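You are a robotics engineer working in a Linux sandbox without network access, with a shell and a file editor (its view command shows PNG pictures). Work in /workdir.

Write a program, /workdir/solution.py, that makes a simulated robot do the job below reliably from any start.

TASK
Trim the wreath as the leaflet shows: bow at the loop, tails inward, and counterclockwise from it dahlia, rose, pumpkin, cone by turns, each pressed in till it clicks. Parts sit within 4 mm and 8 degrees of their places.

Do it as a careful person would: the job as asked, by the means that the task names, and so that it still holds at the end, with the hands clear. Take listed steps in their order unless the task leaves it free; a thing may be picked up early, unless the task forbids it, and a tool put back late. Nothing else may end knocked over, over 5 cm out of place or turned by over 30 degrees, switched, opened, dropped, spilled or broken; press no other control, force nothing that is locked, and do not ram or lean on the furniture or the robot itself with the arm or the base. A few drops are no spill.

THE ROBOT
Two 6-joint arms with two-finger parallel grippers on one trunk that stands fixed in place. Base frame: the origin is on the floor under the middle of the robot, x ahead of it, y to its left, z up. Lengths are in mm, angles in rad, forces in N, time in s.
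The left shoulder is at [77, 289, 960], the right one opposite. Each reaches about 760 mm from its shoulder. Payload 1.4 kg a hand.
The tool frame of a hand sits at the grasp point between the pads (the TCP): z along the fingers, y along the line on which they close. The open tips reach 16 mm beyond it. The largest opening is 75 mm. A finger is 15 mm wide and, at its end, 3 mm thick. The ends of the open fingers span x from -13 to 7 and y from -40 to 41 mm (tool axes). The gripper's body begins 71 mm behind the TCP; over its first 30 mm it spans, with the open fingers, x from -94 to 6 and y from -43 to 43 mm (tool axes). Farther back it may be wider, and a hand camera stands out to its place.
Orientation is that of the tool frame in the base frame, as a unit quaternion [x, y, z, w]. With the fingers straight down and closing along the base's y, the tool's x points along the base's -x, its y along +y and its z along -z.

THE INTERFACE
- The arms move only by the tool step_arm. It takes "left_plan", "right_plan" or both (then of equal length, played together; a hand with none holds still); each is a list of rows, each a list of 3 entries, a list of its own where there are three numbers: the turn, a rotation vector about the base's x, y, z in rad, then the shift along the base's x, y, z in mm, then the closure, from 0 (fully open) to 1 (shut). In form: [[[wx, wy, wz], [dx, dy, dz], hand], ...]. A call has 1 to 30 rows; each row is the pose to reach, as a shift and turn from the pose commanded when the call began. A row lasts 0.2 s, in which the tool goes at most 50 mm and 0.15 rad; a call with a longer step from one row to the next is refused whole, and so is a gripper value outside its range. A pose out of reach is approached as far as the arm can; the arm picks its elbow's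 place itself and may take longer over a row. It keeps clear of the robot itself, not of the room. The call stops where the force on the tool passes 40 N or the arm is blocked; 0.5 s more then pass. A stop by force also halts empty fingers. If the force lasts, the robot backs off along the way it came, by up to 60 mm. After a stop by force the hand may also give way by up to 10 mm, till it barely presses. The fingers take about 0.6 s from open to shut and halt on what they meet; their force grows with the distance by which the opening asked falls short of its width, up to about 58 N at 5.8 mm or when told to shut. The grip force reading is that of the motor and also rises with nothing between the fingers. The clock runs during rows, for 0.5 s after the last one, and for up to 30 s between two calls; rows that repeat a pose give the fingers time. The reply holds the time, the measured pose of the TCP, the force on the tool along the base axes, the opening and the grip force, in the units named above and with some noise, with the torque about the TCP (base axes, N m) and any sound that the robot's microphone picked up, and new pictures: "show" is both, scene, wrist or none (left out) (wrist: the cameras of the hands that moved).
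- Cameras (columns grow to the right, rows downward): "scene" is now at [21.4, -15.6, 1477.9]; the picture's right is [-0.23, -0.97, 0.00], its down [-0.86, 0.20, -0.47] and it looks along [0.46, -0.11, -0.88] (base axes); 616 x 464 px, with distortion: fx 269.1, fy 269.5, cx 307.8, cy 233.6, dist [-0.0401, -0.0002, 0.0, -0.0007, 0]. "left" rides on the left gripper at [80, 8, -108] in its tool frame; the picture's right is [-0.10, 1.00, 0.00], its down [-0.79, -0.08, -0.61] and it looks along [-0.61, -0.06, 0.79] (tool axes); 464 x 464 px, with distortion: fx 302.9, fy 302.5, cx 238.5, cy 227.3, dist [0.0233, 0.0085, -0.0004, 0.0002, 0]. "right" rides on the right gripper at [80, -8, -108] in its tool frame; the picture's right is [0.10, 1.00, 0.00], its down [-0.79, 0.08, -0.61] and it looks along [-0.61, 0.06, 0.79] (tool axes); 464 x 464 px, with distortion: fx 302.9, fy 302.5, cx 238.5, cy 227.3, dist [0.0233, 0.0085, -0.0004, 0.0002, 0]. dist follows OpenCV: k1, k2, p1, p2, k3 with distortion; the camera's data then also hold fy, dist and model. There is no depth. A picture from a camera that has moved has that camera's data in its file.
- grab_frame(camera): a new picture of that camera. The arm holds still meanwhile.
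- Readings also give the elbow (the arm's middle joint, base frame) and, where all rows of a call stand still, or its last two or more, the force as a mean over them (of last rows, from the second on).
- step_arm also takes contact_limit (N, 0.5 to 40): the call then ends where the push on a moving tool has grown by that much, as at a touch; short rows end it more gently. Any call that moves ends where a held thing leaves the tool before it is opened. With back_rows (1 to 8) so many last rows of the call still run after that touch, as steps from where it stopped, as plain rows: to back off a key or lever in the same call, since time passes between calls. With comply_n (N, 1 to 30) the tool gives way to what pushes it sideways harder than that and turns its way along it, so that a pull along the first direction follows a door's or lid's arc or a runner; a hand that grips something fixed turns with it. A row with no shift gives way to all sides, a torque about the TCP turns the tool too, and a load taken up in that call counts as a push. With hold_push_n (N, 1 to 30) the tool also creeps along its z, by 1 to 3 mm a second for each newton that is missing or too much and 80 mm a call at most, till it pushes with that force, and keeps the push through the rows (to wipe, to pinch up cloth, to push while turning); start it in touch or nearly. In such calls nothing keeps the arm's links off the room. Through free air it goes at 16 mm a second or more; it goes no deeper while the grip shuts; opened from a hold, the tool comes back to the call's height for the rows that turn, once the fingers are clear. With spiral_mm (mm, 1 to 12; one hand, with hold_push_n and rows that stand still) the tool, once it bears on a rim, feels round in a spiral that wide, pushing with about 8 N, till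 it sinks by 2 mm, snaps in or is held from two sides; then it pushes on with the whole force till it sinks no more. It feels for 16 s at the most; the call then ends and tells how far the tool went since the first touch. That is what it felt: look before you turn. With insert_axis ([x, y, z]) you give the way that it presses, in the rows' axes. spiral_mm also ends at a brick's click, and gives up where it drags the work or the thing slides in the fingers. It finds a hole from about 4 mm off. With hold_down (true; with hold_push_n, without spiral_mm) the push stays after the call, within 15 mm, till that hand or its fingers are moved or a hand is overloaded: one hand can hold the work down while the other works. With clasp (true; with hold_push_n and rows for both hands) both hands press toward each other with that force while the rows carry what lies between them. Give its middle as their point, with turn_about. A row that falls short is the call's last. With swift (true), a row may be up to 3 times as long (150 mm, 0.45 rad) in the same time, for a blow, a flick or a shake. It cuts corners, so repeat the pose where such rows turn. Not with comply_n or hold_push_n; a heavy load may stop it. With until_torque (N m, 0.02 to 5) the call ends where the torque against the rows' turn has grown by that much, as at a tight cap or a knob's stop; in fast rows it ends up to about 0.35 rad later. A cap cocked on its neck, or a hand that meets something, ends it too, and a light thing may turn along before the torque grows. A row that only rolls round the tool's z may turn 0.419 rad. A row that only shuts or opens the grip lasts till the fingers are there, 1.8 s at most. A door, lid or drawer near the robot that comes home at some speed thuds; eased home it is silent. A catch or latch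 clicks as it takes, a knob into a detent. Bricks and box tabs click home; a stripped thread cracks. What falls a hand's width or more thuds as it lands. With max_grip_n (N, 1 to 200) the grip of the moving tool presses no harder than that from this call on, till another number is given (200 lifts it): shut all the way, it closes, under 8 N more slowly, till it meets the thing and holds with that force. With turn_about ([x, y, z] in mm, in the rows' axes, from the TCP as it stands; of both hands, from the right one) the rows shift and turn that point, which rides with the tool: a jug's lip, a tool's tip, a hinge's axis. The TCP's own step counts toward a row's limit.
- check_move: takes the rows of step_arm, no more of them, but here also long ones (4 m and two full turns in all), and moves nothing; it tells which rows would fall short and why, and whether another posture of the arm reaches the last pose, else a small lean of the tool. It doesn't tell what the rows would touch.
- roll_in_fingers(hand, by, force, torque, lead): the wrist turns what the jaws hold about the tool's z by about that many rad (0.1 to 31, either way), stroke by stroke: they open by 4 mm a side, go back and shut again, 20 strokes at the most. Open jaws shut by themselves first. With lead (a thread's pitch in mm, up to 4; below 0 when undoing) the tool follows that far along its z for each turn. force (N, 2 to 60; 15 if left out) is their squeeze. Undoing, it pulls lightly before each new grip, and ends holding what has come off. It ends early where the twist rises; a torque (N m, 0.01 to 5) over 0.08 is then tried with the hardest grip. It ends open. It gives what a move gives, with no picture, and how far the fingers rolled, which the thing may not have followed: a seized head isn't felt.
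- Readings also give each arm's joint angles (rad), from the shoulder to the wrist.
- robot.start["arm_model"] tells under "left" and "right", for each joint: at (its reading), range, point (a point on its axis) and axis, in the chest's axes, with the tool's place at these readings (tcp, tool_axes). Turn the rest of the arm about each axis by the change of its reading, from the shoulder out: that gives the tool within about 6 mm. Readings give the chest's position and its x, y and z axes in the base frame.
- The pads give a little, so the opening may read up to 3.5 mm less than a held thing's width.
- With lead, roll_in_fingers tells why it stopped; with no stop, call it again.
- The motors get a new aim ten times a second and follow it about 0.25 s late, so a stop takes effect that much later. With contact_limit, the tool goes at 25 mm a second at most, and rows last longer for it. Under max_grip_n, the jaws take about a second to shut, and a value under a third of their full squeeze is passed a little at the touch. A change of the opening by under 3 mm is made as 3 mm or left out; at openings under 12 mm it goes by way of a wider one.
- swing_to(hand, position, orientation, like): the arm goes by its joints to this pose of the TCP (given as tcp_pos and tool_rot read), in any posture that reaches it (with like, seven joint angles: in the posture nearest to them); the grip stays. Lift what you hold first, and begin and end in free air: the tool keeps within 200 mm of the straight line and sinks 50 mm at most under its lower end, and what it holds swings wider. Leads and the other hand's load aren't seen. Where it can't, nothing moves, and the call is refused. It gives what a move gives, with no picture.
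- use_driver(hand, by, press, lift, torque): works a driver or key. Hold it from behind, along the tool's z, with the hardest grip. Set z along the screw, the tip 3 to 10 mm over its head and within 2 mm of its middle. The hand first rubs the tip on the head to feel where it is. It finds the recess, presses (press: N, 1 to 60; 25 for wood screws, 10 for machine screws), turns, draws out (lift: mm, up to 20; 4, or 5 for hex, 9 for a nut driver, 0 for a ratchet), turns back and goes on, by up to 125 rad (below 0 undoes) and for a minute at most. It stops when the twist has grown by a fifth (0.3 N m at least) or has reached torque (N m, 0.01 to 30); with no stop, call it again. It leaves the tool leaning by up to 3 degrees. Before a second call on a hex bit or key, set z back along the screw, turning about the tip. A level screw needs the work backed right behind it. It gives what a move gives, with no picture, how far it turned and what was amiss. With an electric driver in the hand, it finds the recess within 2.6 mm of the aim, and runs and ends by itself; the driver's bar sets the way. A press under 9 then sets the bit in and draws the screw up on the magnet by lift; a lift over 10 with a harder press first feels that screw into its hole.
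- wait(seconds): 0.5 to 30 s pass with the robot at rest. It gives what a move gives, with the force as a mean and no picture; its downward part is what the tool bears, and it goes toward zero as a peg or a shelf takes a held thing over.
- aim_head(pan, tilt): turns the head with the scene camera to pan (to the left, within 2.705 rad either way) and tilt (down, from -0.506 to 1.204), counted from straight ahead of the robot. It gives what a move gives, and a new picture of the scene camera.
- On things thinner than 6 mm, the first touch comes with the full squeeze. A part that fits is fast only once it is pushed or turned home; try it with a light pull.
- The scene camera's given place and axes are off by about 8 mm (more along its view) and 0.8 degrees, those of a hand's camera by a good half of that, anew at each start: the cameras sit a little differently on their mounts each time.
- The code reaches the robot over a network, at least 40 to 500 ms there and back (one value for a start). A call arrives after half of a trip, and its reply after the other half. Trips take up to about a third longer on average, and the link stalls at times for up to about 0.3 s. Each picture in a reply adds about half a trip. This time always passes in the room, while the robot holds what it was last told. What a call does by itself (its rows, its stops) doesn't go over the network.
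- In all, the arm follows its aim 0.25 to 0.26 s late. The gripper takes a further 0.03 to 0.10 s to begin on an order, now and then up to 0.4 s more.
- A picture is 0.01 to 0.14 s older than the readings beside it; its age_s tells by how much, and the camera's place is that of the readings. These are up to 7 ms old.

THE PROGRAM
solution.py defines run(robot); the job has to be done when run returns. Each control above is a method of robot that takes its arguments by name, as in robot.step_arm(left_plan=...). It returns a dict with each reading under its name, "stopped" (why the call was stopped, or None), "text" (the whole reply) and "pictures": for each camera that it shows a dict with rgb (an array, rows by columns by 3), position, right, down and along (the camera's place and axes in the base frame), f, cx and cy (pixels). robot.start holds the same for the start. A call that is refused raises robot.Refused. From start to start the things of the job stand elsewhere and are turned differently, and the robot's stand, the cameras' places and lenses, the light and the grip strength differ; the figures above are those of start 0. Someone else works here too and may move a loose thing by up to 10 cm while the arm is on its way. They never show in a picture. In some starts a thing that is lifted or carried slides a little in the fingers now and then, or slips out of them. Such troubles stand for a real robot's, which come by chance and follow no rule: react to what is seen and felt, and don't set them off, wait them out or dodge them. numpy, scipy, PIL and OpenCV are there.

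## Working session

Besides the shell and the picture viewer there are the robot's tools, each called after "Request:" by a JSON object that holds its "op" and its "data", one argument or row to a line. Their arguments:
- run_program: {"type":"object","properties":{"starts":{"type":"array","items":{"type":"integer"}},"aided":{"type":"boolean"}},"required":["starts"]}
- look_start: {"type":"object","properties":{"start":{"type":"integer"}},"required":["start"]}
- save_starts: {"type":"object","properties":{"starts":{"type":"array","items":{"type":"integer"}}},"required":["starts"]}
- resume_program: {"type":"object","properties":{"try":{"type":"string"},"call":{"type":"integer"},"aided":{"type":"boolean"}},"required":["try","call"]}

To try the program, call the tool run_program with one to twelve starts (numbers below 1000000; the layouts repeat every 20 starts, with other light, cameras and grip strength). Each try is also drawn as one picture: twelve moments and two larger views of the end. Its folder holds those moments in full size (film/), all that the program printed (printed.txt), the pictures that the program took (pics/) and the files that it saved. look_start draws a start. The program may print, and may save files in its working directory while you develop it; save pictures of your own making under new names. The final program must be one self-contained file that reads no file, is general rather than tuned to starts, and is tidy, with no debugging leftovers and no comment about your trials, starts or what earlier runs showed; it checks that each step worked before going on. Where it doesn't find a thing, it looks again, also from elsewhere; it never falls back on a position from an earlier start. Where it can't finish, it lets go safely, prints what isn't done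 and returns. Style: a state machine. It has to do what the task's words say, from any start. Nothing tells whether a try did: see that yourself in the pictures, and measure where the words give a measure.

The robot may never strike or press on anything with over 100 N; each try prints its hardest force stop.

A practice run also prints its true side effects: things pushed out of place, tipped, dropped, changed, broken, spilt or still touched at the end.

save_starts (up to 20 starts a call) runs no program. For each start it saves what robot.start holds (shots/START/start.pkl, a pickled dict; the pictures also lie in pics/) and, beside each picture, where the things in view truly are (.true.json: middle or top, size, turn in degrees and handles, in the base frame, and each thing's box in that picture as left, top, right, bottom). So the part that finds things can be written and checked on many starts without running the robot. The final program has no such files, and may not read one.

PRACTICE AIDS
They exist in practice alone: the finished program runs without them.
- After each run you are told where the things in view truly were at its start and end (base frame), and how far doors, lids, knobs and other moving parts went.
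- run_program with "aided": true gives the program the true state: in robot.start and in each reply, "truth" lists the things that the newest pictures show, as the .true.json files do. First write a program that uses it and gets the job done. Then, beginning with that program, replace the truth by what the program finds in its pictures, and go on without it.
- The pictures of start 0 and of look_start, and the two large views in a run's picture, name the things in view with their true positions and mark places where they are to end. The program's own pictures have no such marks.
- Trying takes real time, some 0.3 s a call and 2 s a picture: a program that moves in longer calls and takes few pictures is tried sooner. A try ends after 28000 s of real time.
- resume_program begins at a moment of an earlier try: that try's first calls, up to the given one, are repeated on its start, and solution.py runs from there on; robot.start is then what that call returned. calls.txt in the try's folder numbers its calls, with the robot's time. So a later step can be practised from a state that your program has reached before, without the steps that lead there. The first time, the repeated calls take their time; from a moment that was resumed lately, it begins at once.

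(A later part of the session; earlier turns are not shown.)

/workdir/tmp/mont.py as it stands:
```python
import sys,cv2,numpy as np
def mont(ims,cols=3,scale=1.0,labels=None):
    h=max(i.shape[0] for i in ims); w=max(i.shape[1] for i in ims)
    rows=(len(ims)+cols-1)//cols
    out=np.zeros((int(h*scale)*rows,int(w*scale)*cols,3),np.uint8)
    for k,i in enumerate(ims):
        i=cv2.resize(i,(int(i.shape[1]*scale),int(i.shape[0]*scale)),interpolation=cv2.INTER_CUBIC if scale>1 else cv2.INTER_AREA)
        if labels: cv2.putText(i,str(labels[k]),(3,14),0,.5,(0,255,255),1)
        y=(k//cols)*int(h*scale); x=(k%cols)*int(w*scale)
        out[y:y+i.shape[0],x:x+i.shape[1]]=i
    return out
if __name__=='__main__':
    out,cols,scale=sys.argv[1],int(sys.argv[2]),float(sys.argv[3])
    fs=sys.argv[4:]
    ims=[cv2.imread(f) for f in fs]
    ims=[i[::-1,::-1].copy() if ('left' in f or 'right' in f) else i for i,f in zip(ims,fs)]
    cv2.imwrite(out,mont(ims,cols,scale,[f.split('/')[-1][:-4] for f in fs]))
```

View /workdir/tmp/m.png

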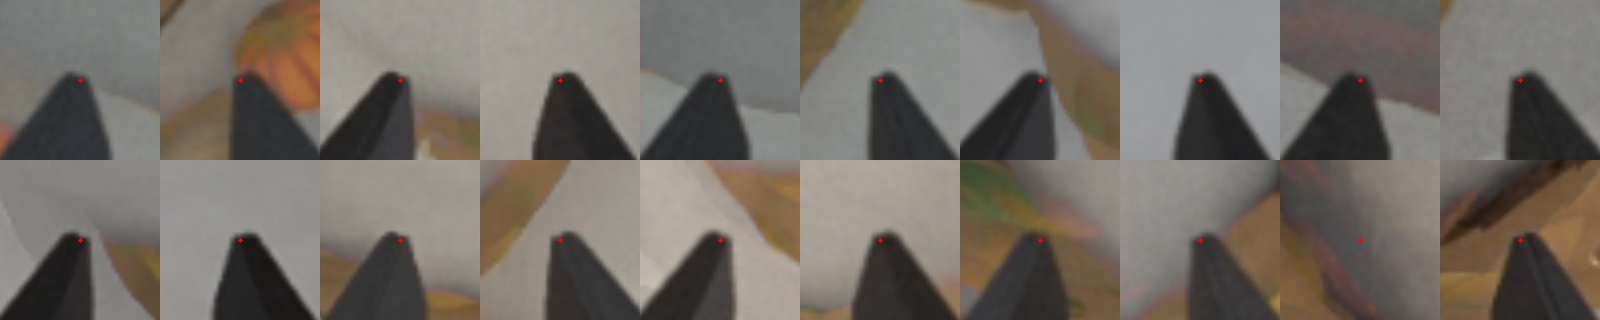

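```bash
cd /workdir && ls -la . src dev tmp runs | head -150
```

```text
.:
total 44
drwxr-xr-x  9 agent agent 4096 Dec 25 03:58 .
drwxr-xr-x 22 root  root  4096 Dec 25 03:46 ..
drwxr-xr-x  3 agent agent 4096 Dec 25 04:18 dev
drwxr-xr-x  2 agent agent 4096 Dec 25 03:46 pics
drwxr-xr-x 10 agent agent 4096 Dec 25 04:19 runs
drwxr-xr-x 22 agent agent 4096 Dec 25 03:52 shots
-rw-r--r--  1 agent agent 1686 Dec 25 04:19 solution.py
drwxr-xr-x  2 agent agent 4096 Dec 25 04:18 src
drwxr-xr-x  3 agent agent 4096 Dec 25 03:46 start0
drwxr-xr-x  2 agent agent 4096 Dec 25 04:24 tmp

dev:
total 32
drwxr-xr-x 3 agent agent 4096 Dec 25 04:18 .
drwxr-xr-x 9 agent agent 4096 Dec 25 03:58 ..
-rw-r--r-- 1 agent agent 1565 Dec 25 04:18 S.py
drwxr-xr-x 2 agent agent 4096 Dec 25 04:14 __pycache__
-rw-r--r-- 1 agent agent  305 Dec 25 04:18 build.py
-rw-r--r-- 1 agent agent 1149 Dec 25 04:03 holes.py
-rw-r--r-- 1 agent agent 4737 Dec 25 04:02 lib0.py

runs:
total 40
drwxr-xr-x 10 agent agent 4096 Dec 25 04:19 .
drwxr-xr-x  9 agent agent 4096 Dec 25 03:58 ..
drwxr-xr-x  3 agent agent 4096 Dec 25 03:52 002_start1
drwxr-xr-x  4 agent agent 4096 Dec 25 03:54 003_start0
drwxr-xr-x  4 agent agent 4096 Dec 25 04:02 004_start0
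drwxr-xr-x  4 agent agent 4096 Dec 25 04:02 004_start1
drwxr-xr-x  4 agent agent 4096 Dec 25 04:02 004_start19
drwxr-xr-x  4 agent agent 4096 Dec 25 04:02 004_start7
drwxr-xr-x  4 agent agent 4096 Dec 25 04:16 005_start2
drwxr-xr-x  4 agent agent 4096 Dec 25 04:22 006_start3

src:
total 36
drwxr-xr-x 2 agent agent 4096 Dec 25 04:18 .
drwxr-xr-x 9 agent agent 4096 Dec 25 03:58 ..
-rw-r--r-- 1 agent agent 3182 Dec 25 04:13 a_head.py
-rw-r--r-- 1 agent agent 5111 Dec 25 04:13 b_kin.py
-rw-r--r-- 1 agent agent 2879 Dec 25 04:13 c_cam.py
-rw-r--r-- 1 agent agent 9007 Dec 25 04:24 e_boards.py

tmp:
total 85500
drwxr-xr-x 2 agent agent     4096 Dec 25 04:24 .
drwxr-xr-x 9 agent agent     4096 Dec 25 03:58 ..
-rw-r--r-- 1 agent agent      893 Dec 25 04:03 a1.py
-rw-r--r-- 1 agent agent     2385 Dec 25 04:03 a2.py
-rw-r--r-- 1 agent agent      893 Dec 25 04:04 a3.py
-rw-r--r-- 1 agent agent     2038 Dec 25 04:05 a4.py
-rw-r--r-- 1 agent agent     2654 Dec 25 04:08 a5.py
-rw-r--r-- 1 agent agent      816 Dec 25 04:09 a6.py
-rw-r--r-- 1 agent agent     2727 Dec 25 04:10 a7.py
-rw-r--r-- 1 agent agent     1136 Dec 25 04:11 a8.py
-rw-r--r-- 1 agent agent      782 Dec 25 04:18 b1.py
-rw-r--r-- 1 agent agent     1093 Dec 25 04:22 b2.py
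-rw-r--r-- 1 agent agent     1029 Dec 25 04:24 b3.py
-rw-r--r-- 1 agent agent     1458 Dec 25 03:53 base.py
-rw-r--r-- 1 agent agent     1201 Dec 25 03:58 kin0.py
-rw-r--r-- 1 agent agent  1183819 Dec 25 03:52 left.png
-rw-r--r-- 1 agent agent   442633 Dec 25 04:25 m.png
-rw-r--r-- 1 agent agent      912 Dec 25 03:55 mont.py
-rw-r--r-- 1 agent agent  1196817 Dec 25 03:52 right.png
-rw-r--r-- 1 agent agent 83133658 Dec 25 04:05 ringviews.pkl
-rw-r--r-- 1 agent agent  1504249 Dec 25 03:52 scene.png
-rw-r--r-- 1 agent agent      583 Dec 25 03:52 tab.py
-rw-r--r-- 1 agent agent      941 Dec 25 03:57 tab2.py
```

```bash
cd /workdir && cat src/a_head.py src/b_kin.py src/c_cam.py
```

```text
"""Trims the fall wreath: dahlias, roses, pumpkins, cones and last the bow.

Lengths are in mm and angles in rad unless a name or a call of rad() says otherwise.
"""
import itertools
from dataclasses import dataclass, field

import cv2
import numpy as np
from scipy.spatial.transform import Rotation

rad = np.radians
UP = np.array([0.0, 0.0, 1.0])
TABLE_Z = 740.0
BOARD_Z = 758.0
HANDS = {"left": 1, "right": -1}
OTHER = {"left": "right", "right": "left"}


# ---------------------------------------------------------------- geometry

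def norm(v):
    return np.linalg.norm(v, axis=-1)


def unit(v):
    v = np.asarray(v, float)
    return v / np.maximum(norm(v), 1e-9)[..., None]


def angle_between(a, b):
    return np.arccos(np.clip((unit(a) * unit(b)).sum(-1), -1, 1))


def turn(vector):
    return Rotation.from_rotvec(vector).as_matrix()


def turn_vector(matrix):
    return Rotation.from_matrix(matrix).as_rotvec()


def axis_turn(axis, angle):
    """Rotation matrices about the x (0), y (1) or z (2) axis, one for each angle."""
    angle = np.asarray(angle, float)
    i, j = (axis + 1) % 3, (axis + 2) % 3
    out = np.zeros(angle.shape + (3, 3))
    out[..., axis, axis] = 1
    out[..., i, i] = out[..., j, j] = np.cos(angle)
    out[..., j, i] = np.sin(angle)
    out[..., i, j] = -out[..., j, i]
    return out


def apply(rot, v):
    return (rot @ np.asarray(v, float)[..., None])[..., 0]


def frame(z, y):
    """The axes with this z and a y as near to the given one as can be."""
    z = unit(z)
    x = unit(np.cross(y, z))
    return np.stack([x, np.cross(z, x), np.broadcast_to(z, x.shape)], -1)


@dataclass
class Pose:
    """A place and its axes; both may carry leading dimensions for many poses at once."""
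    pos: np.ndarray
    rot: np.ndarray

    def __matmul__(self, other):
        return Pose(self.pos + apply(self.rot, other.pos), self.rot @ other.rot)

    def __getitem__(self, index):
        return Pose(self.pos[index], self.rot[index])

    def inverse(self):
        back = np.swapaxes(self.rot, -1, -2)
        return Pose(-apply(back, self.pos), back)

    def place(self, points):
        """Points of this frame, in the frame around it."""
        points = np.asarray(points, float)
        if points.ndim == 1:
            return self.pos + self.rot @ points
        return points @ np.swapaxes(self.rot, -1, -2) + self.pos[..., None, :]

    def local(self, points):
        return self.inverse().place(points)

    def shifted(self, shift):
        pos = self.pos + shift
        return Pose(pos, np.broadcast_to(self.rot, pos.shape[:-1] + (3, 3)))

    def nudged(self, step):
        """Turned about its own origin by step[:3] and shifted by step[3:]."""
        return Pose(self.pos + step[3:], turn(step[:3]) @ self.rot)

    def towards(self, other, shares):
        shares = np.asarray(shares, float)[:, None]
        swing = turn_vector(other.rot @ self.rot.T)
        return Pose(self.pos + shares * (other.pos - self.pos), turn(shares * swing) @ self.rot)

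    def gap(self, other):
        """Distance and angle to another pose."""
        return norm(other.pos - self.pos), norm(turn_vector(other.rot @ self.rot.T))
# ---------------------------------------------------------------- arm kinematics

UPPER_ARM = 264.0
FOREARM = np.array([245.0, 0.0, 60.0])
WRIST_LINK = 74.0
FLANGE_TO_TOOL = Pose(np.array([166.3, 0.0, -44.0]), np.array([[0.0, 0, 1], [0, 1, 0], [-1, 0, 0]]))
ELBOW_STRAIGHT = np.arctan2(FOREARM[2], FOREARM[0])
JOINT_LOW = np.array([-1.9, -1.45, ELBOW_STRAIGHT + 0.12, -1.5, 0.1, -2.02])
JOINT_HIGH = np.array([1.9, 2.0, 2.95, 1.5, 3.04, 2.02])
FINGERS_DOWN = np.diag([-1.0, 1.0, -1.0])
FULL_OPENING = 75.0


def arm_base(hand):
    return np.array([60.0, 300.0 * HANDS[hand], 960.0])


def forward(hand, q):
    """The tool's pose and the places of shoulder, elbow, wrist and flange for joint angles q."""
    side = HANDS[hand]
    rot = axis_turn(2, -side * q[..., 0])
    shoulder = arm_base(hand) + 20.0 * rot[..., 0]
    rot = rot @ axis_turn(1, q[..., 1])
    elbow = shoulder + UPPER_ARM * rot[..., 2]
    rot = rot @ axis_turn(1, q[..., 2] - np.pi / 2)
    wrist = elbow + rot @ FOREARM
    rot = rot @ axis_turn(1, q[..., 3])
    flange = wrist + WRIST_LINK * rot[..., 0]
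    rot = rot @ axis_turn(2, side * (q[..., 4] - np.pi / 2)) @ axis_turn(0, -side * q[..., 5])
    return Pose(flange, rot) @ FLANGE_TO_TOOL, np.stack([shoulder, elbow, wrist, flange], -2)


def inverse(hand, tool):
    """Joint angles for a tool pose, elbow up; a pose beyond reach gets an overstretched elbow."""
    side = HANDS[hand]
    flange = tool @ FLANGE_TO_TOOL.inverse()
    offset = flange.pos - arm_base(hand)
    yaw = np.arctan2(offset[..., 1], offset[..., 0])
    m = axis_turn(2, -yaw) @ flange.rot
    pitch = (np.arctan2(-m[..., 2, 0], m[..., 0, 0]) + np.pi / 2) % (2 * np.pi) - np.pi / 2
    sway = np.arcsin(np.clip(m[..., 1, 0], -1, 1))
    roll = np.arctan2(-m[..., 1, 2], m[..., 1, 1])
    out = norm(offset[..., :2]) - 20.0 - WRIST_LINK * np.cos(pitch)
    high = offset[..., 2] + WRIST_LINK * np.sin(pitch)
    length = norm(FOREARM)
    cosine = (out ** 2 + high ** 2 - UPPER_ARM ** 2 - length ** 2) / (2 * UPPER_ARM * length)
    bend = np.arccos(np.clip(cosine, -1, 1)) - np.maximum(cosine - 1, 0)
    shoulder = np.arctan2(out, high) - np.arctan2(length * np.sin(bend), UPPER_ARM + length * np.cos(bend))
    elbow = bend + ELBOW_STRAIGHT
    return np.stack([-side * yaw, shoulder, elbow, pitch - shoulder - elbow + np.pi / 2,
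                     side * sway + np.pi / 2, -side * roll], -1)


def joint_room(q):
    """How far the tightest joint is from its limit."""
    return np.minimum(q - JOINT_LOW, JOINT_HIGH - q).min(-1)


def leaning(azimuth, lean, roll=0.0):
    """Tool axes with the fingers leaning from straight down towards an azimuth, the camera under them."""
    return axis_turn(2, azimuth) @ axis_turn(1, -np.asarray(lean)) @ FINGERS_DOWN @ axis_turn(2, roll)


def outward(hand, point):
    offset = np.asarray(point)[..., :2] - arm_base(hand)[:2]
    return np.arctan2(offset[..., 1], offset[..., 0])


class ArmModel:
    """How an arm and its camera truly stand for the joint angles that the motors read.

    The errors are: six joint offsets, the sag of three joints, the base's shift and tilt,
    and the turn and shift of the camera on its mount.
    """
    PRIOR = np.r_[np.zeros(6), rad([0.04, 0.0, 0.17]), np.zeros(3), rad([0.0, -0.5]), np.zeros(6)]
    SPREAD = np.r_[rad([0.5, 0.5, 0.5, 2.7, 2.7, 2.7]), rad([0.04, 0.05, 0.12]), 12.0, 12.0, 5.0,
                   rad([0.35, 0.4]), rad([0.35] * 3), [3.5] * 3]
    BASE_PLAY = rad(0.12)

    def __init__(self, hand, mount):
        self.hand = hand
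        self.given_mount = mount
        self.errors = self.PRIOR.copy()

    def _bend(self, q, errors):
        tool, joints = forward(self.hand, q)
        out = norm(joints[..., :2] - arm_base(self.hand)[:2])
        grip = norm(tool.place([-44.0, 0.0, -96.0])[..., :2] - arm_base(self.hand)[:2])
        shoulder, elbow, wrist, flange = np.moveaxis(out, -1, 0)
        at_wrist = grip - wrist + 0.25 * (flange - wrist)
        at_elbow = at_wrist + 2.0 * (wrist - elbow)
        at_shoulder = at_elbow + 3.25 * (elbow - shoulder)
        bend = np.zeros(np.broadcast_shapes(q.shape, errors[..., :6].shape)) + errors[..., :6]
        bend[..., 1:4] += errors[..., 6:9] * np.stack([at_shoulder, at_elbow, at_wrist], -1) * 0.00981
        return bend

    def _base(self, errors):
        tilt = axis_turn(0, errors[..., 12]) @ axis_turn(1, errors[..., 13])
        return Pose(arm_base(self.hand) + errors[..., 9:12] - tilt @ arm_base(self.hand), tilt)

    def tool(self, q, errors=None):
        errors = self.errors if errors is None else errors
        return self._base(errors) @ forward(self.hand, q + self._bend(q, errors))[0]

    def mount(self, errors=None):
        errors = self.errors if errors is None else errors
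        return Pose(self.given_mount.pos + errors[..., 17:20], turn(errors[..., 14:17]) @ self.given_mount.rot)

    def joints(self, tool):
        """The motor angles that bring the tool truly to this pose."""
        q = inverse(self.hand, self._base(self.errors).inverse() @ tool)
        return q - self._bend(q, self.errors)
# ---------------------------------------------------------------- cameras

def given_pose(picture):
    u, _, v = np.linalg.svd(np.array([picture["right"], picture["down"], picture["along"]], float).T)
    return Pose(np.array(picture["position"], float), u @ v)


class View:
    """A picture with its lens and the camera's pose as far as it is known."""

    def __init__(self, camera, picture):
        self.camera = camera
        self.rgb = np.ascontiguousarray(picture["rgb"])
        self.focal = np.array([picture["f"], picture.get("fy", picture["f"])], float)
        self.centre = np.array([picture["cx"], picture["cy"]], float)
        self.dist = np.array(picture.get("dist", np.zeros(5)), float)
        self.pose = given_pose(picture)
        self.q = self.tool = self.opening = None

    def pixels(self, local):
        """Pixels of points given in the camera's axes; points behind it fall far outside."""
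        xy = local[..., :2] / np.maximum(local[..., 2:], 1e-3)
        xy = xy / np.maximum(norm(xy) / 2.0, 1.0)[..., None]
        x, y = xy[..., 0], xy[..., 1]
        k1, k2, p1, p2, k3 = self.dist
        r = x * x + y * y
        gain = 1 + r * (k1 + r * (k2 + r * k3))
        bent = np.stack([x * gain + 2 * p1 * x * y + p2 * (r + 2 * x * x),
                         y * gain + p1 * (r + 2 * y * y) + 2 * p2 * x * y], -1)
        return bent * self.focal + self.centre

    def project(self, points):
        return self.pixels((np.asarray(points, float) - self.pose.pos) @ self.pose.rot)

    def rays(self, pixels):
        matrix = np.array([[self.focal[0], 0, self.centre[0]], [0, self.focal[1], self.centre[1]], [0, 0, 1]])
        flat = cv2.undistortPoints(np.asarray(pixels, float).reshape(-1, 1, 2), matrix, self.dist)[:, 0]
        return unit(np.c_[flat, np.ones(len(flat))] @ self.pose.rot.T)

    def at_height(self, pixels, z):
        rays = self.rays(pixels)
        return self.pose.pos + rays * ((z - self.pose.pos[2]) / np.minimum(rays[:, 2], -1e-3))[:, None]

    def inside(self, pixels, border=0):
        return ((pixels >= border) & (pixels <= np.array(self.rgb.shape[1::-1]) - 1 - border)).all(-1)


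def sample(image, pixels, outside=0.0):
    """An image's values at pixels of any shape, interpolated."""
    flat = np.asarray(pixels, np.float32).reshape(-1, 2)
    padded = np.zeros((-(-len(flat) // 512) * 512, 2), np.float32)
    padded[:len(flat)] = flat
    values = cv2.remap(image, padded.reshape(-1, 512, 2), None, cv2.INTER_LINEAR,
                       borderMode=cv2.BORDER_CONSTANT, borderValue=(outside,) * 4)
    return values.reshape((-1,) + image.shape[2:])[:len(flat)].reshape(np.shape(pixels)[:-1] + image.shape[2:])


def blur(image, sigma):
    return cv2.GaussianBlur(image, (0, 0), sigma)


def disc(radius):
    return cv2.getStructuringElement(cv2.MORPH_ELLIPSE, (2 * radius + 1, 2 * radius + 1))
```

```bash
cd /workdir && cat src/e_boards.py dev/S.py dev/lib0.py dev/build.py
```

```text
# ---------------------------------------------------------------- ring, racks and calibration

RING_INNER, RING_OUTER = 94.0, 166.0
HOLE_ANGLES = rad(np.r_[0.0, np.linspace(31.0, 329.0, 16)])
HOLE_RADII = np.r_[130.0, [142.0, 118.0] * 8]
RING_HOLES = np.c_[HOLE_RADII * np.cos(HOLE_ANGLES), HOLE_RADII * np.sin(HOLE_ANGLES)]
RACK_HOLES = np.array(list(itertools.product([-120.0, -40.0, 40.0, 120.0], [-40.0, 40.0])))
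RACK_HALF = np.array([147.0, 67.0])


@dataclass
class Board:
    """A flat wooden thing with a known pattern of holes; where is its x, y and yaw."""
    pattern: np.ndarray
    where: np.ndarray

    def pose(self, where=None):
        where = self.where if where is None else where
        return Pose(np.r_[where[:2], BOARD_Z], axis_turn(2, where[2]))

    def holes(self, where=None):
        return self.pose(where).place(np.c_[self.pattern, np.zeros(len(self.pattern))])


def find_holes(rgb):
    """Pixels of small dark spots that have plain wood all round them."""
    image = blur(rgb.astype(np.float32), 0.7)
    red = image[..., 0]
    dark = red < 0.6 * cv2.morphologyEx(red, cv2.MORPH_CLOSE, disc(15))
    count, labels, stats, _ = cv2.connectedComponentsWithStats(dark.astype(np.uint8))
    found = []
    for label in range(1, count):
        x, y, w, h, area = stats[label]
        if area < 4 or max(w, h) > 36 or min(x, y) < 4 or x + w > rgb.shape[1] - 4 or y + h > rgb.shape[0] - 4:
            continue
        window = np.s_[y - 4:y + h + 4, x - 4:x + w + 4]
        spot = (labels[window] == label).astype(np.uint8)
        r, g, b = image[window][cv2.dilate(spot, disc(4)) > cv2.dilate(spot, disc(2))].T
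        level = np.median(r)
        wooden = np.mean((r > 1.25 * b) & (r > 1.06 * g) & (r < 1.8 * g))
        if wooden < 0.9 or np.percentile(r, 8) < 0.78 * level or red[window].min() > 0.55 * level:
            continue
        weight = np.clip((0.9 - red[window] / level) / 0.4, 0, 1) * cv2.dilate(spot, disc(1))
        rows, columns = np.mgrid[window]
        found.append(np.array([(weight * columns).sum(), (weight * rows).sum()]) / weight.sum())
    return np.array(found).reshape(-1, 2)


def pose_slopes(view, pose, points):
    """Pixels of points seen from a camera pose, and how they change with a nudge of that pose."""
    pixels = view.pixels(pose.local(points))
    steps = np.diag([1e-4] * 3 + [1e-2] * 3)
    slopes = [(view.pixels(pose.nudged(step).local(points)) - pixels) / step.sum() for step in steps]
    return pixels, np.stack(slopes, -1)


def match_holes(view, spots, holes, turn_spread, shift_spread):
    """Pairs dark spots with holes, letting the camera's pose be off by the given spreads.

    Returns the score, the spots' and the holes' indices and the pose that fits them.
    """
    best = (0.0, np.zeros(0, int), np.zeros(0, int), view.pose)
    if not len(spots):
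        return best
    prior = np.diag(np.array([turn_spread] * 3 + [shift_spread] * 3) ** 2)
    expected, slopes = pose_slopes(view, view.pose, holes)
    slopes[~view.inside(expected, -80)] = 0
    doubt = np.sqrt(np.einsum("nij,jk,nik->n", slopes, prior, slopes) / 2) + 0.7
    for spot, hole in np.argwhere(norm(spots[:, None] - expected) < 3.0 * doubt):
        mine, theirs, step = [spot], [hole], np.zeros(6)
        now = expected
        for gate in (14.0, 10.0, 6.0, 4.0, 2.5, 2.5):
            a = slopes[theirs].reshape(-1, 6)
            miss = (spots[mine] - now[theirs]).ravel() + a @ step
            step = np.linalg.solve(a.T @ a / 0.25 + np.linalg.inv(prior), a.T @ miss / 0.25)
            now = view.pixels(view.pose.nudged(step).local(holes))
            distance = norm(spots[:, None] - now)
            mine = np.flatnonzero(distance.min(1) < gate)
            theirs = distance.argmin(1)[mine]
            if not len(mine):
                break
        score = (1 - distance.min(1)[mine] / 4).sum() - 0.05 * (step ** 2 / np.diag(prior)).sum()
        if score > best[0]:
            best = (score, mine, theirs, view.pose.nudged(step))
    return best


class Calibration:
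    """Fits the errors of both arms and the boards' places to all holes and fingertips seen."""

    def __init__(self, models, boards):
        self.models = models
        self.boards = boards
        self.first_places = np.concatenate([board.where for board in boards])
        self.sightings = []
        self.fingertips = {}

    def holes(self, places=None):
        places = [board.where for board in self.boards] if places is None else places.reshape(-1, 3)
        return np.concatenate([board.holes(where) for board, where in zip(self.boards, places)])

    def add(self, view):
        """Takes in a hand camera's picture; tells how many holes it showed."""
        taken = sum(seen.camera == view.camera for seen, _, _ in self.sightings)
        spread = (rad(3.0), 14.0) if taken < 3 else (rad(0.8), 5.0)
        spots = find_holes(view.rgb)
        score, mine, theirs, _ = match_holes(view, spots, self.holes(), *spread)
        if score < (5.0 if taken < 3 else 2.5):
            return 0
        self.sightings.append((view, theirs, spots[mine]))
        self.solve()
        return len(mine)

    def _terms(self, view, indices, pixels, places):
        """Whitened misses of one picture and their slopes by the arm's errors and the boards' places."""
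        model = self.models[view.camera]
        steps = np.diag(model.SPREAD * 1e-3)
        errors = model.errors + np.vstack([np.zeros(len(steps)), steps])
        holes = self.holes(places)[indices]
        cameras = model.tool(view.q, errors) @ model.mount(errors)
        seen = view.pixels(cameras.local(holes)).reshape(len(errors), -1)
        by_arm = ((seen[1:] - seen[0]) / np.diag(steps)[:, None]).T
        by_place = np.stack([view.pixels(cameras[0].local(self.holes(places + 1e-4 * e)[indices])).ravel() - seen[0]
                             for e in np.eye(len(places))], 1) / 1e-4
        wobble = by_arm[:, :6] * rad(0.06)
        white = np.linalg.inv(np.linalg.cholesky(0.3 ** 2 * np.eye(len(wobble)) + wobble @ wobble.T))
        return white @ (pixels.ravel() - seen[0]), white @ by_arm, white @ by_place

    def solve(self):
        size = len(ArmModel.PRIOR)
        slots = {hand: np.arange(size) + size * i for i, hand in enumerate(HANDS)}
        mean = np.r_[ArmModel.PRIOR, ArmModel.PRIOR, self.first_places]
        spread = np.r_[ArmModel.SPREAD, ArmModel.SPREAD, [10.0, 10.0, rad(2.0)] * len(self.boards)]
        for step in range(3):
            places = np.concatenate([board.where for board in self.boards])
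            state = np.concatenate([self.models[hand].errors for hand in HANDS] + [places])
            normal, pull = np.diag(spread ** -2), (mean - state) / spread ** 2
            for view, indices, pixels in self.sightings:
                miss, by_arm, by_place = self._terms(view, indices, pixels, places)
                trust = 1 / (1 + (miss / 3) ** 2) if step == 2 else np.ones(len(miss))
                columns = np.r_[slots[view.camera], 2 * size + np.arange(len(places))]
                slopes = np.c_[by_arm, by_place]
                normal[np.ix_(columns, columns)] += slopes.T @ (slopes * trust[:, None])
                pull[columns] += slopes.T @ (miss * trust)
            for hand, (view, points, pixels) in self.fingertips.items():
                seen, slopes = pose_slopes(view, self.models[hand].mount(), points)
                slopes, columns = slopes.reshape(-1, 6) / 0.7, slots[hand][-6:]
                normal[np.ix_(columns, columns)] += slopes.T @ slopes
                pull[columns] += slopes.T @ (pixels - seen).ravel() / 0.7
            state = state + np.linalg.solve(normal, pull)
            for hand in HANDS:
                self.models[hand].errors = state[slots[hand]]
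            for board, where in zip(self.boards, state[2 * size:].reshape(-1, 3)):
                board.where = where


FINGERTIPS = np.array([[5.5, -38.8, 16.0], [5.5, 39.2, 16.0]])


def find_fingertips(views, mount):
    """Pixels of the open fingers' ends, from pictures in which only the background changes."""
    image = blur(np.max([view.rgb.max(2) for view in views], 0).astype(np.float32), 0.6)
    found = []
    for tip in FINGERTIPS:
        near, root = views[0].pixels(mount.local([tip, tip + [0.0, 3.0 * np.sign(tip[1]), -20.0]]))
        along = unit(near - root)
        steps = np.arange(-28.0, 28.0, 0.25)
        grid = near + steps[:, None, None] * along + steps[None, :, None] * [along[1], -along[0]]
        patch = sample(image, grid)
        dark = (patch < np.percentile(patch, [3, 50]).mean()).astype(np.uint8)
        _, labels = cv2.connectedComponents(dark)
        finger = labels == np.bincount(labels[0][dark[0] > 0], minlength=1).argmax()
        end = np.flatnonzero(finger.any(1)).max()
        if not dark[0].any() or end > len(steps) - 8:
            return None
        found.append(grid[max(end - 8, 0):end + 1][finger[max(end - 8, 0):end + 1]].mean(0))
    return np.array(found)
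import sys,glob,pickle,time,os
sys.path.insert(0,'/workdir/tmp')
for _f in sorted(glob.glob('/workdir/src/*.py')): exec(compile(open(_f).read(),_f,'exec'))
np.set_printoptions(precision=2,suppress=True,linewidth=170)
from mont import mont
def read_pose(r,h): return Pose(np.array(r[h+'_tcp_pos'],float),Rotation.from_quat(r[h+'_tool_rot']).as_matrix())
def models_of(start): return {h:ArmModel(h,read_pose(start,h).inverse()@given_pose(start['pictures'][h])) for h in HANDS}
def true_ring(start):
    t=[t for t in start['truth'] if 'ring' in t['name']][0];a=rad(t['yaw']+90)
    return Board(RING_HOLES,np.array([t['centre'][0]-21*np.cos(a),t['centre'][1]-21*np.sin(a),a]))
def log_views(L,models):
    play={h:0. for h in HANDS};prev=L[0][2];out=[]
    for i,(n,k,r) in enumerate(L):
        for h in HANDS:
            dq=inverse(h,read_pose(r,h))[0]-inverse(h,read_pose(prev,h))[0];play[h]=np.clip(play[h]+dq,-ArmModel.BASE_PLAY,ArmModel.BASE_PLAY)
        prev=r
        for c,p in r.get('pictures',{}).items():
            if n=='grab_frame' and c!=k['camera']:continue
            v=View(c,p);v.call=i;v.r=r;v.qs={h:inverse(h,read_pose(r,h))-np.eye(6)[0]*play[h] for h in HANDS}
            if c in HANDS:
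                v.q=inverse(c,v.pose@models[c].given_mount.inverse());v.q[0]-=play[c];v.opening=r[c+'_width']
            out.append(v)
    return out
def repose(v,models):
    if v.camera in HANDS: m=models[v.camera];v.tool=m.tool(v.q);v.pose=v.tool@m.mount()
def up(v): return (v.rgb[::-1,::-1,::-1] if v.camera!='scene' else v.rgb[...,::-1]).copy()
import numpy as np, pickle, os, time, cv2
from scipy.spatial.transform import Rotation as Rot
np.set_printoptions(precision=2,suppress=True,linewidth=170)
DOWN=np.diag([-1.,1,-1])
rad=np.radians
def rv(v): return Rot.from_rotvec(v).as_matrix()
def Rz(a): return rv([0,0,a])
def Ry(a): return rv([0,a,0])
def Rx(a): return rv([a,0,0])
SIDE={'left':1,'right':-1}
LO=np.array([-2.58,-1.535,.24,-1.535,.035,-2.059]);HI=np.array([2.58,2.059,3.054,1.535,3.106,2.059])
FA=np.hypot(245,60);FB=np.arctan2(60,245)
TOOL0=np.array([[0,0,1.],[0,1,0],[-1,0,0]])
def fk(h,q):
    s=SIDE[h]
    R=Rz(-s*q[0]);p=np.array([60,300*s,960.])+R@[20,0,0]
    R=R@Ry(q[1]);p=p+R@[0,0,264]
    R=R@Ry(q[2]-np.pi/2);p=p+R@[245,0,60]
    R=R@Ry(q[3]);p=p+R@[74,0,0]
    R=R@Rz(s*(q[4]-np.pi/2))@Rx(-s*q[5])
    return p+R@[166.3,0,-44],R@TOOL0
def ik(h,p,R):
    s=SIDE[h];w=p-R@[44,0,166.3]-[60,300*s,960.]
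    yaw=np.arctan2(w[1],w[0]);M=Rz(-yaw)@R@TOOL0.T
    pitch,c,r=Rot.from_matrix(M).as_euler('YZX')
    if pitch<-1.5:pitch+=2*np.pi
    x=np.hypot(w[0],w[1])-20-74*np.cos(pitch);z=w[2]+74*np.sin(pitch)
    d=np.hypot(x,z);ce=(d*d-264**2-FA**2)/(2*264*FA)
    if abs(ce)>1:return None
    e=np.arccos(ce);q2=np.arctan2(x,z)-np.arctan2(FA*np.sin(e),264+FA*np.cos(e));q3=e+FB
    q=np.array([-s*yaw,q2,q3,pitch-q2-q3+np.pi/2,s*c+np.pi/2,-s*r])
    return q if (q>LO).all() and (q<HI).all() else None
def q6(r,h): return np.array(r[h+'_joint angles'])[[0,1,3,4,5,6]]
def tool(h,p,lean,roll=0,az=None):
    if az is None: az=np.arctan2(p[1]-300*SIDE[h],p[0]-60)
    return Rz(az)@Ry(-rad(lean))@DOWN@Rz(rad(roll))
CAM={'left':np.array([80,8,-108.]),'right':np.array([80,-8,-108.])}
def camaxes(h):
    s=SIDE[h]
    return np.array([[-.1*s,.995,0],[-.79,-.08*s,-.61],[-.61,-.06*s,.79]]).T
def lookat(h,target,dist,lean,roll=0,az=None,px=(0,-.25)):
    R=tool(h,target,lean,roll,az);d=camaxes(h)@[px[0],px[1],1];d/=np.linalg.norm(d)
    return np.array(target)-R@(CAM[h]+d*dist),R
class B:
    def __init__(s,robot):
        s.r=robot; s.last=robot.start; s.grip={h:float(np.clip(1-robot.start[h+'_width']/75,0,1)) for h in SIDE}; s.log=[('start',{},robot.start)];s.verbose=False
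    def pose(s,h):
        return np.array(s.last[h+'_tcp_pos']),Rot.from_quat(s.last[h+'_tool_rot']).as_matrix()
    def call(s,name,**k):
        r=getattr(s.r,name)(**k)
        if 'left_tcp_pos' in r: s.last=r
        else: r={**s.last,**r}
        s.log.append((name,k,r))
        return r
    def move(s,h,p,R,grip=None,step=40,show=None,hold=1,joint=False,**k):
        p=np.array(p,float);q1=ik(h,p,R)
        if q1 is None:
            print('unreachable',h,p);return None
        p0,R0=s.pose(h); d=p-p0; w=Rot.from_matrix(R@R0.T).as_rotvec()
        if grip is not None: s.grip[h]=grip
        n=int(max(np.ceil(np.linalg.norm(d)/step),np.ceil(np.linalg.norm(w)/.13),1))
        rows=[[list(w*(i+1)/n),list(d*(i+1)/n),s.grip[h]] for i in range(n)]
        if joint:
            q0=ik(h,p0,R0); n=int(n*1.3)+1
            P=[fk(h,q0+(q1-q0)*(i+1)/n) for i in range(n)]
            rows=[[list(Rot.from_matrix(b@R0.T).as_rotvec()),list(a-p0),s.grip[h]] for a,b in P]
        rows+=rows[-1:]*hold
        if show: k['show']=show
        r=s.call('step_arm',**{h+'_plan':rows[:30]},**k)
        p1,R1=s.pose(h)
        extra=[l for l in r['text'].split('\n') if not l.startswith(('left_','right_','chest','head','clock','hardest','stops so','right joints','left joints','stopped in'))]
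        if s.verbose or extra or r['stopped'] or np.linalg.norm(p1-p)>6:
            print(len(s.log)-1,h,'to',np.round(p),'err',np.round(p1-p,1),np.round(np.degrees(Rot.from_matrix(R1@R.T).as_rotvec()),1),r['stopped'],r[h+'_wrist_force'],r[h+'_width'],r[h+'_grasp_force'],extra)
        return r
    def look(s,c):
        return s.call('grab_frame',camera=c)
    def park(s,h):
        p=np.array([250,480*SIDE[h],1000.]);s.move(h,p,tool(h,p,0),joint=True)
    def save(s):
        pickle.dump(s.log,open('log.pkl','wb'))
def cam(pic):
    K=np.array([[pic['f'],0,pic['cx']],[0,pic['fy'],pic['cy']],[0,0,1]])
    R=np.array([pic['right'],pic['down'],pic['along']]).T
    u,_,v=np.linalg.svd(R)
    return K,np.array(pic['dist'],float),u@v,np.array(pic['position'],float)
def proj(c,P):
    K,D,R,p=c;X=(np.asarray(P,float)-p)@R;x=X[...,0]/X[...,2];y=X[...,1]/X[...,2];r=x*x+y*y
    f=1+D[0]*r+D[1]*r*r
    return np.stack([K[0,0]*(x*f+2*D[2]*x*y+D[3]*(r+2*x*x))+K[0,2],K[1,1]*(y*f+D[2]*(r+2*y*y)+2*D[3]*x*y)+K[1,2]],-1)
def rays(c,uv):
    K,D,R,p=c;u=cv2.undistortPoints(np.asarray(uv,float).reshape(-1,1,2),K,D).reshape(-1,2)
    d=np.c_[u,np.ones(len(u))]@R.T;return d/np.linalg.norm(d,axis=1)[:,None]
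def onplane(c,uv,z):
    d=rays(c,uv);return c[3]+d*((z-c[3][2])/d[:,2])[:,None]
import glob,sys
def source(skip=()):
    return '\n\n'.join(open(f).read() for f in sorted(glob.glob('/workdir/src/*.py')) if f.split('/')[-1][0] not in skip)
if __name__=='__main__':
    s=source()
    for extra in sys.argv[1:]: s+='\n\n'+open(extra).read()
    open('/workdir/solution.py','w').write(s)
```

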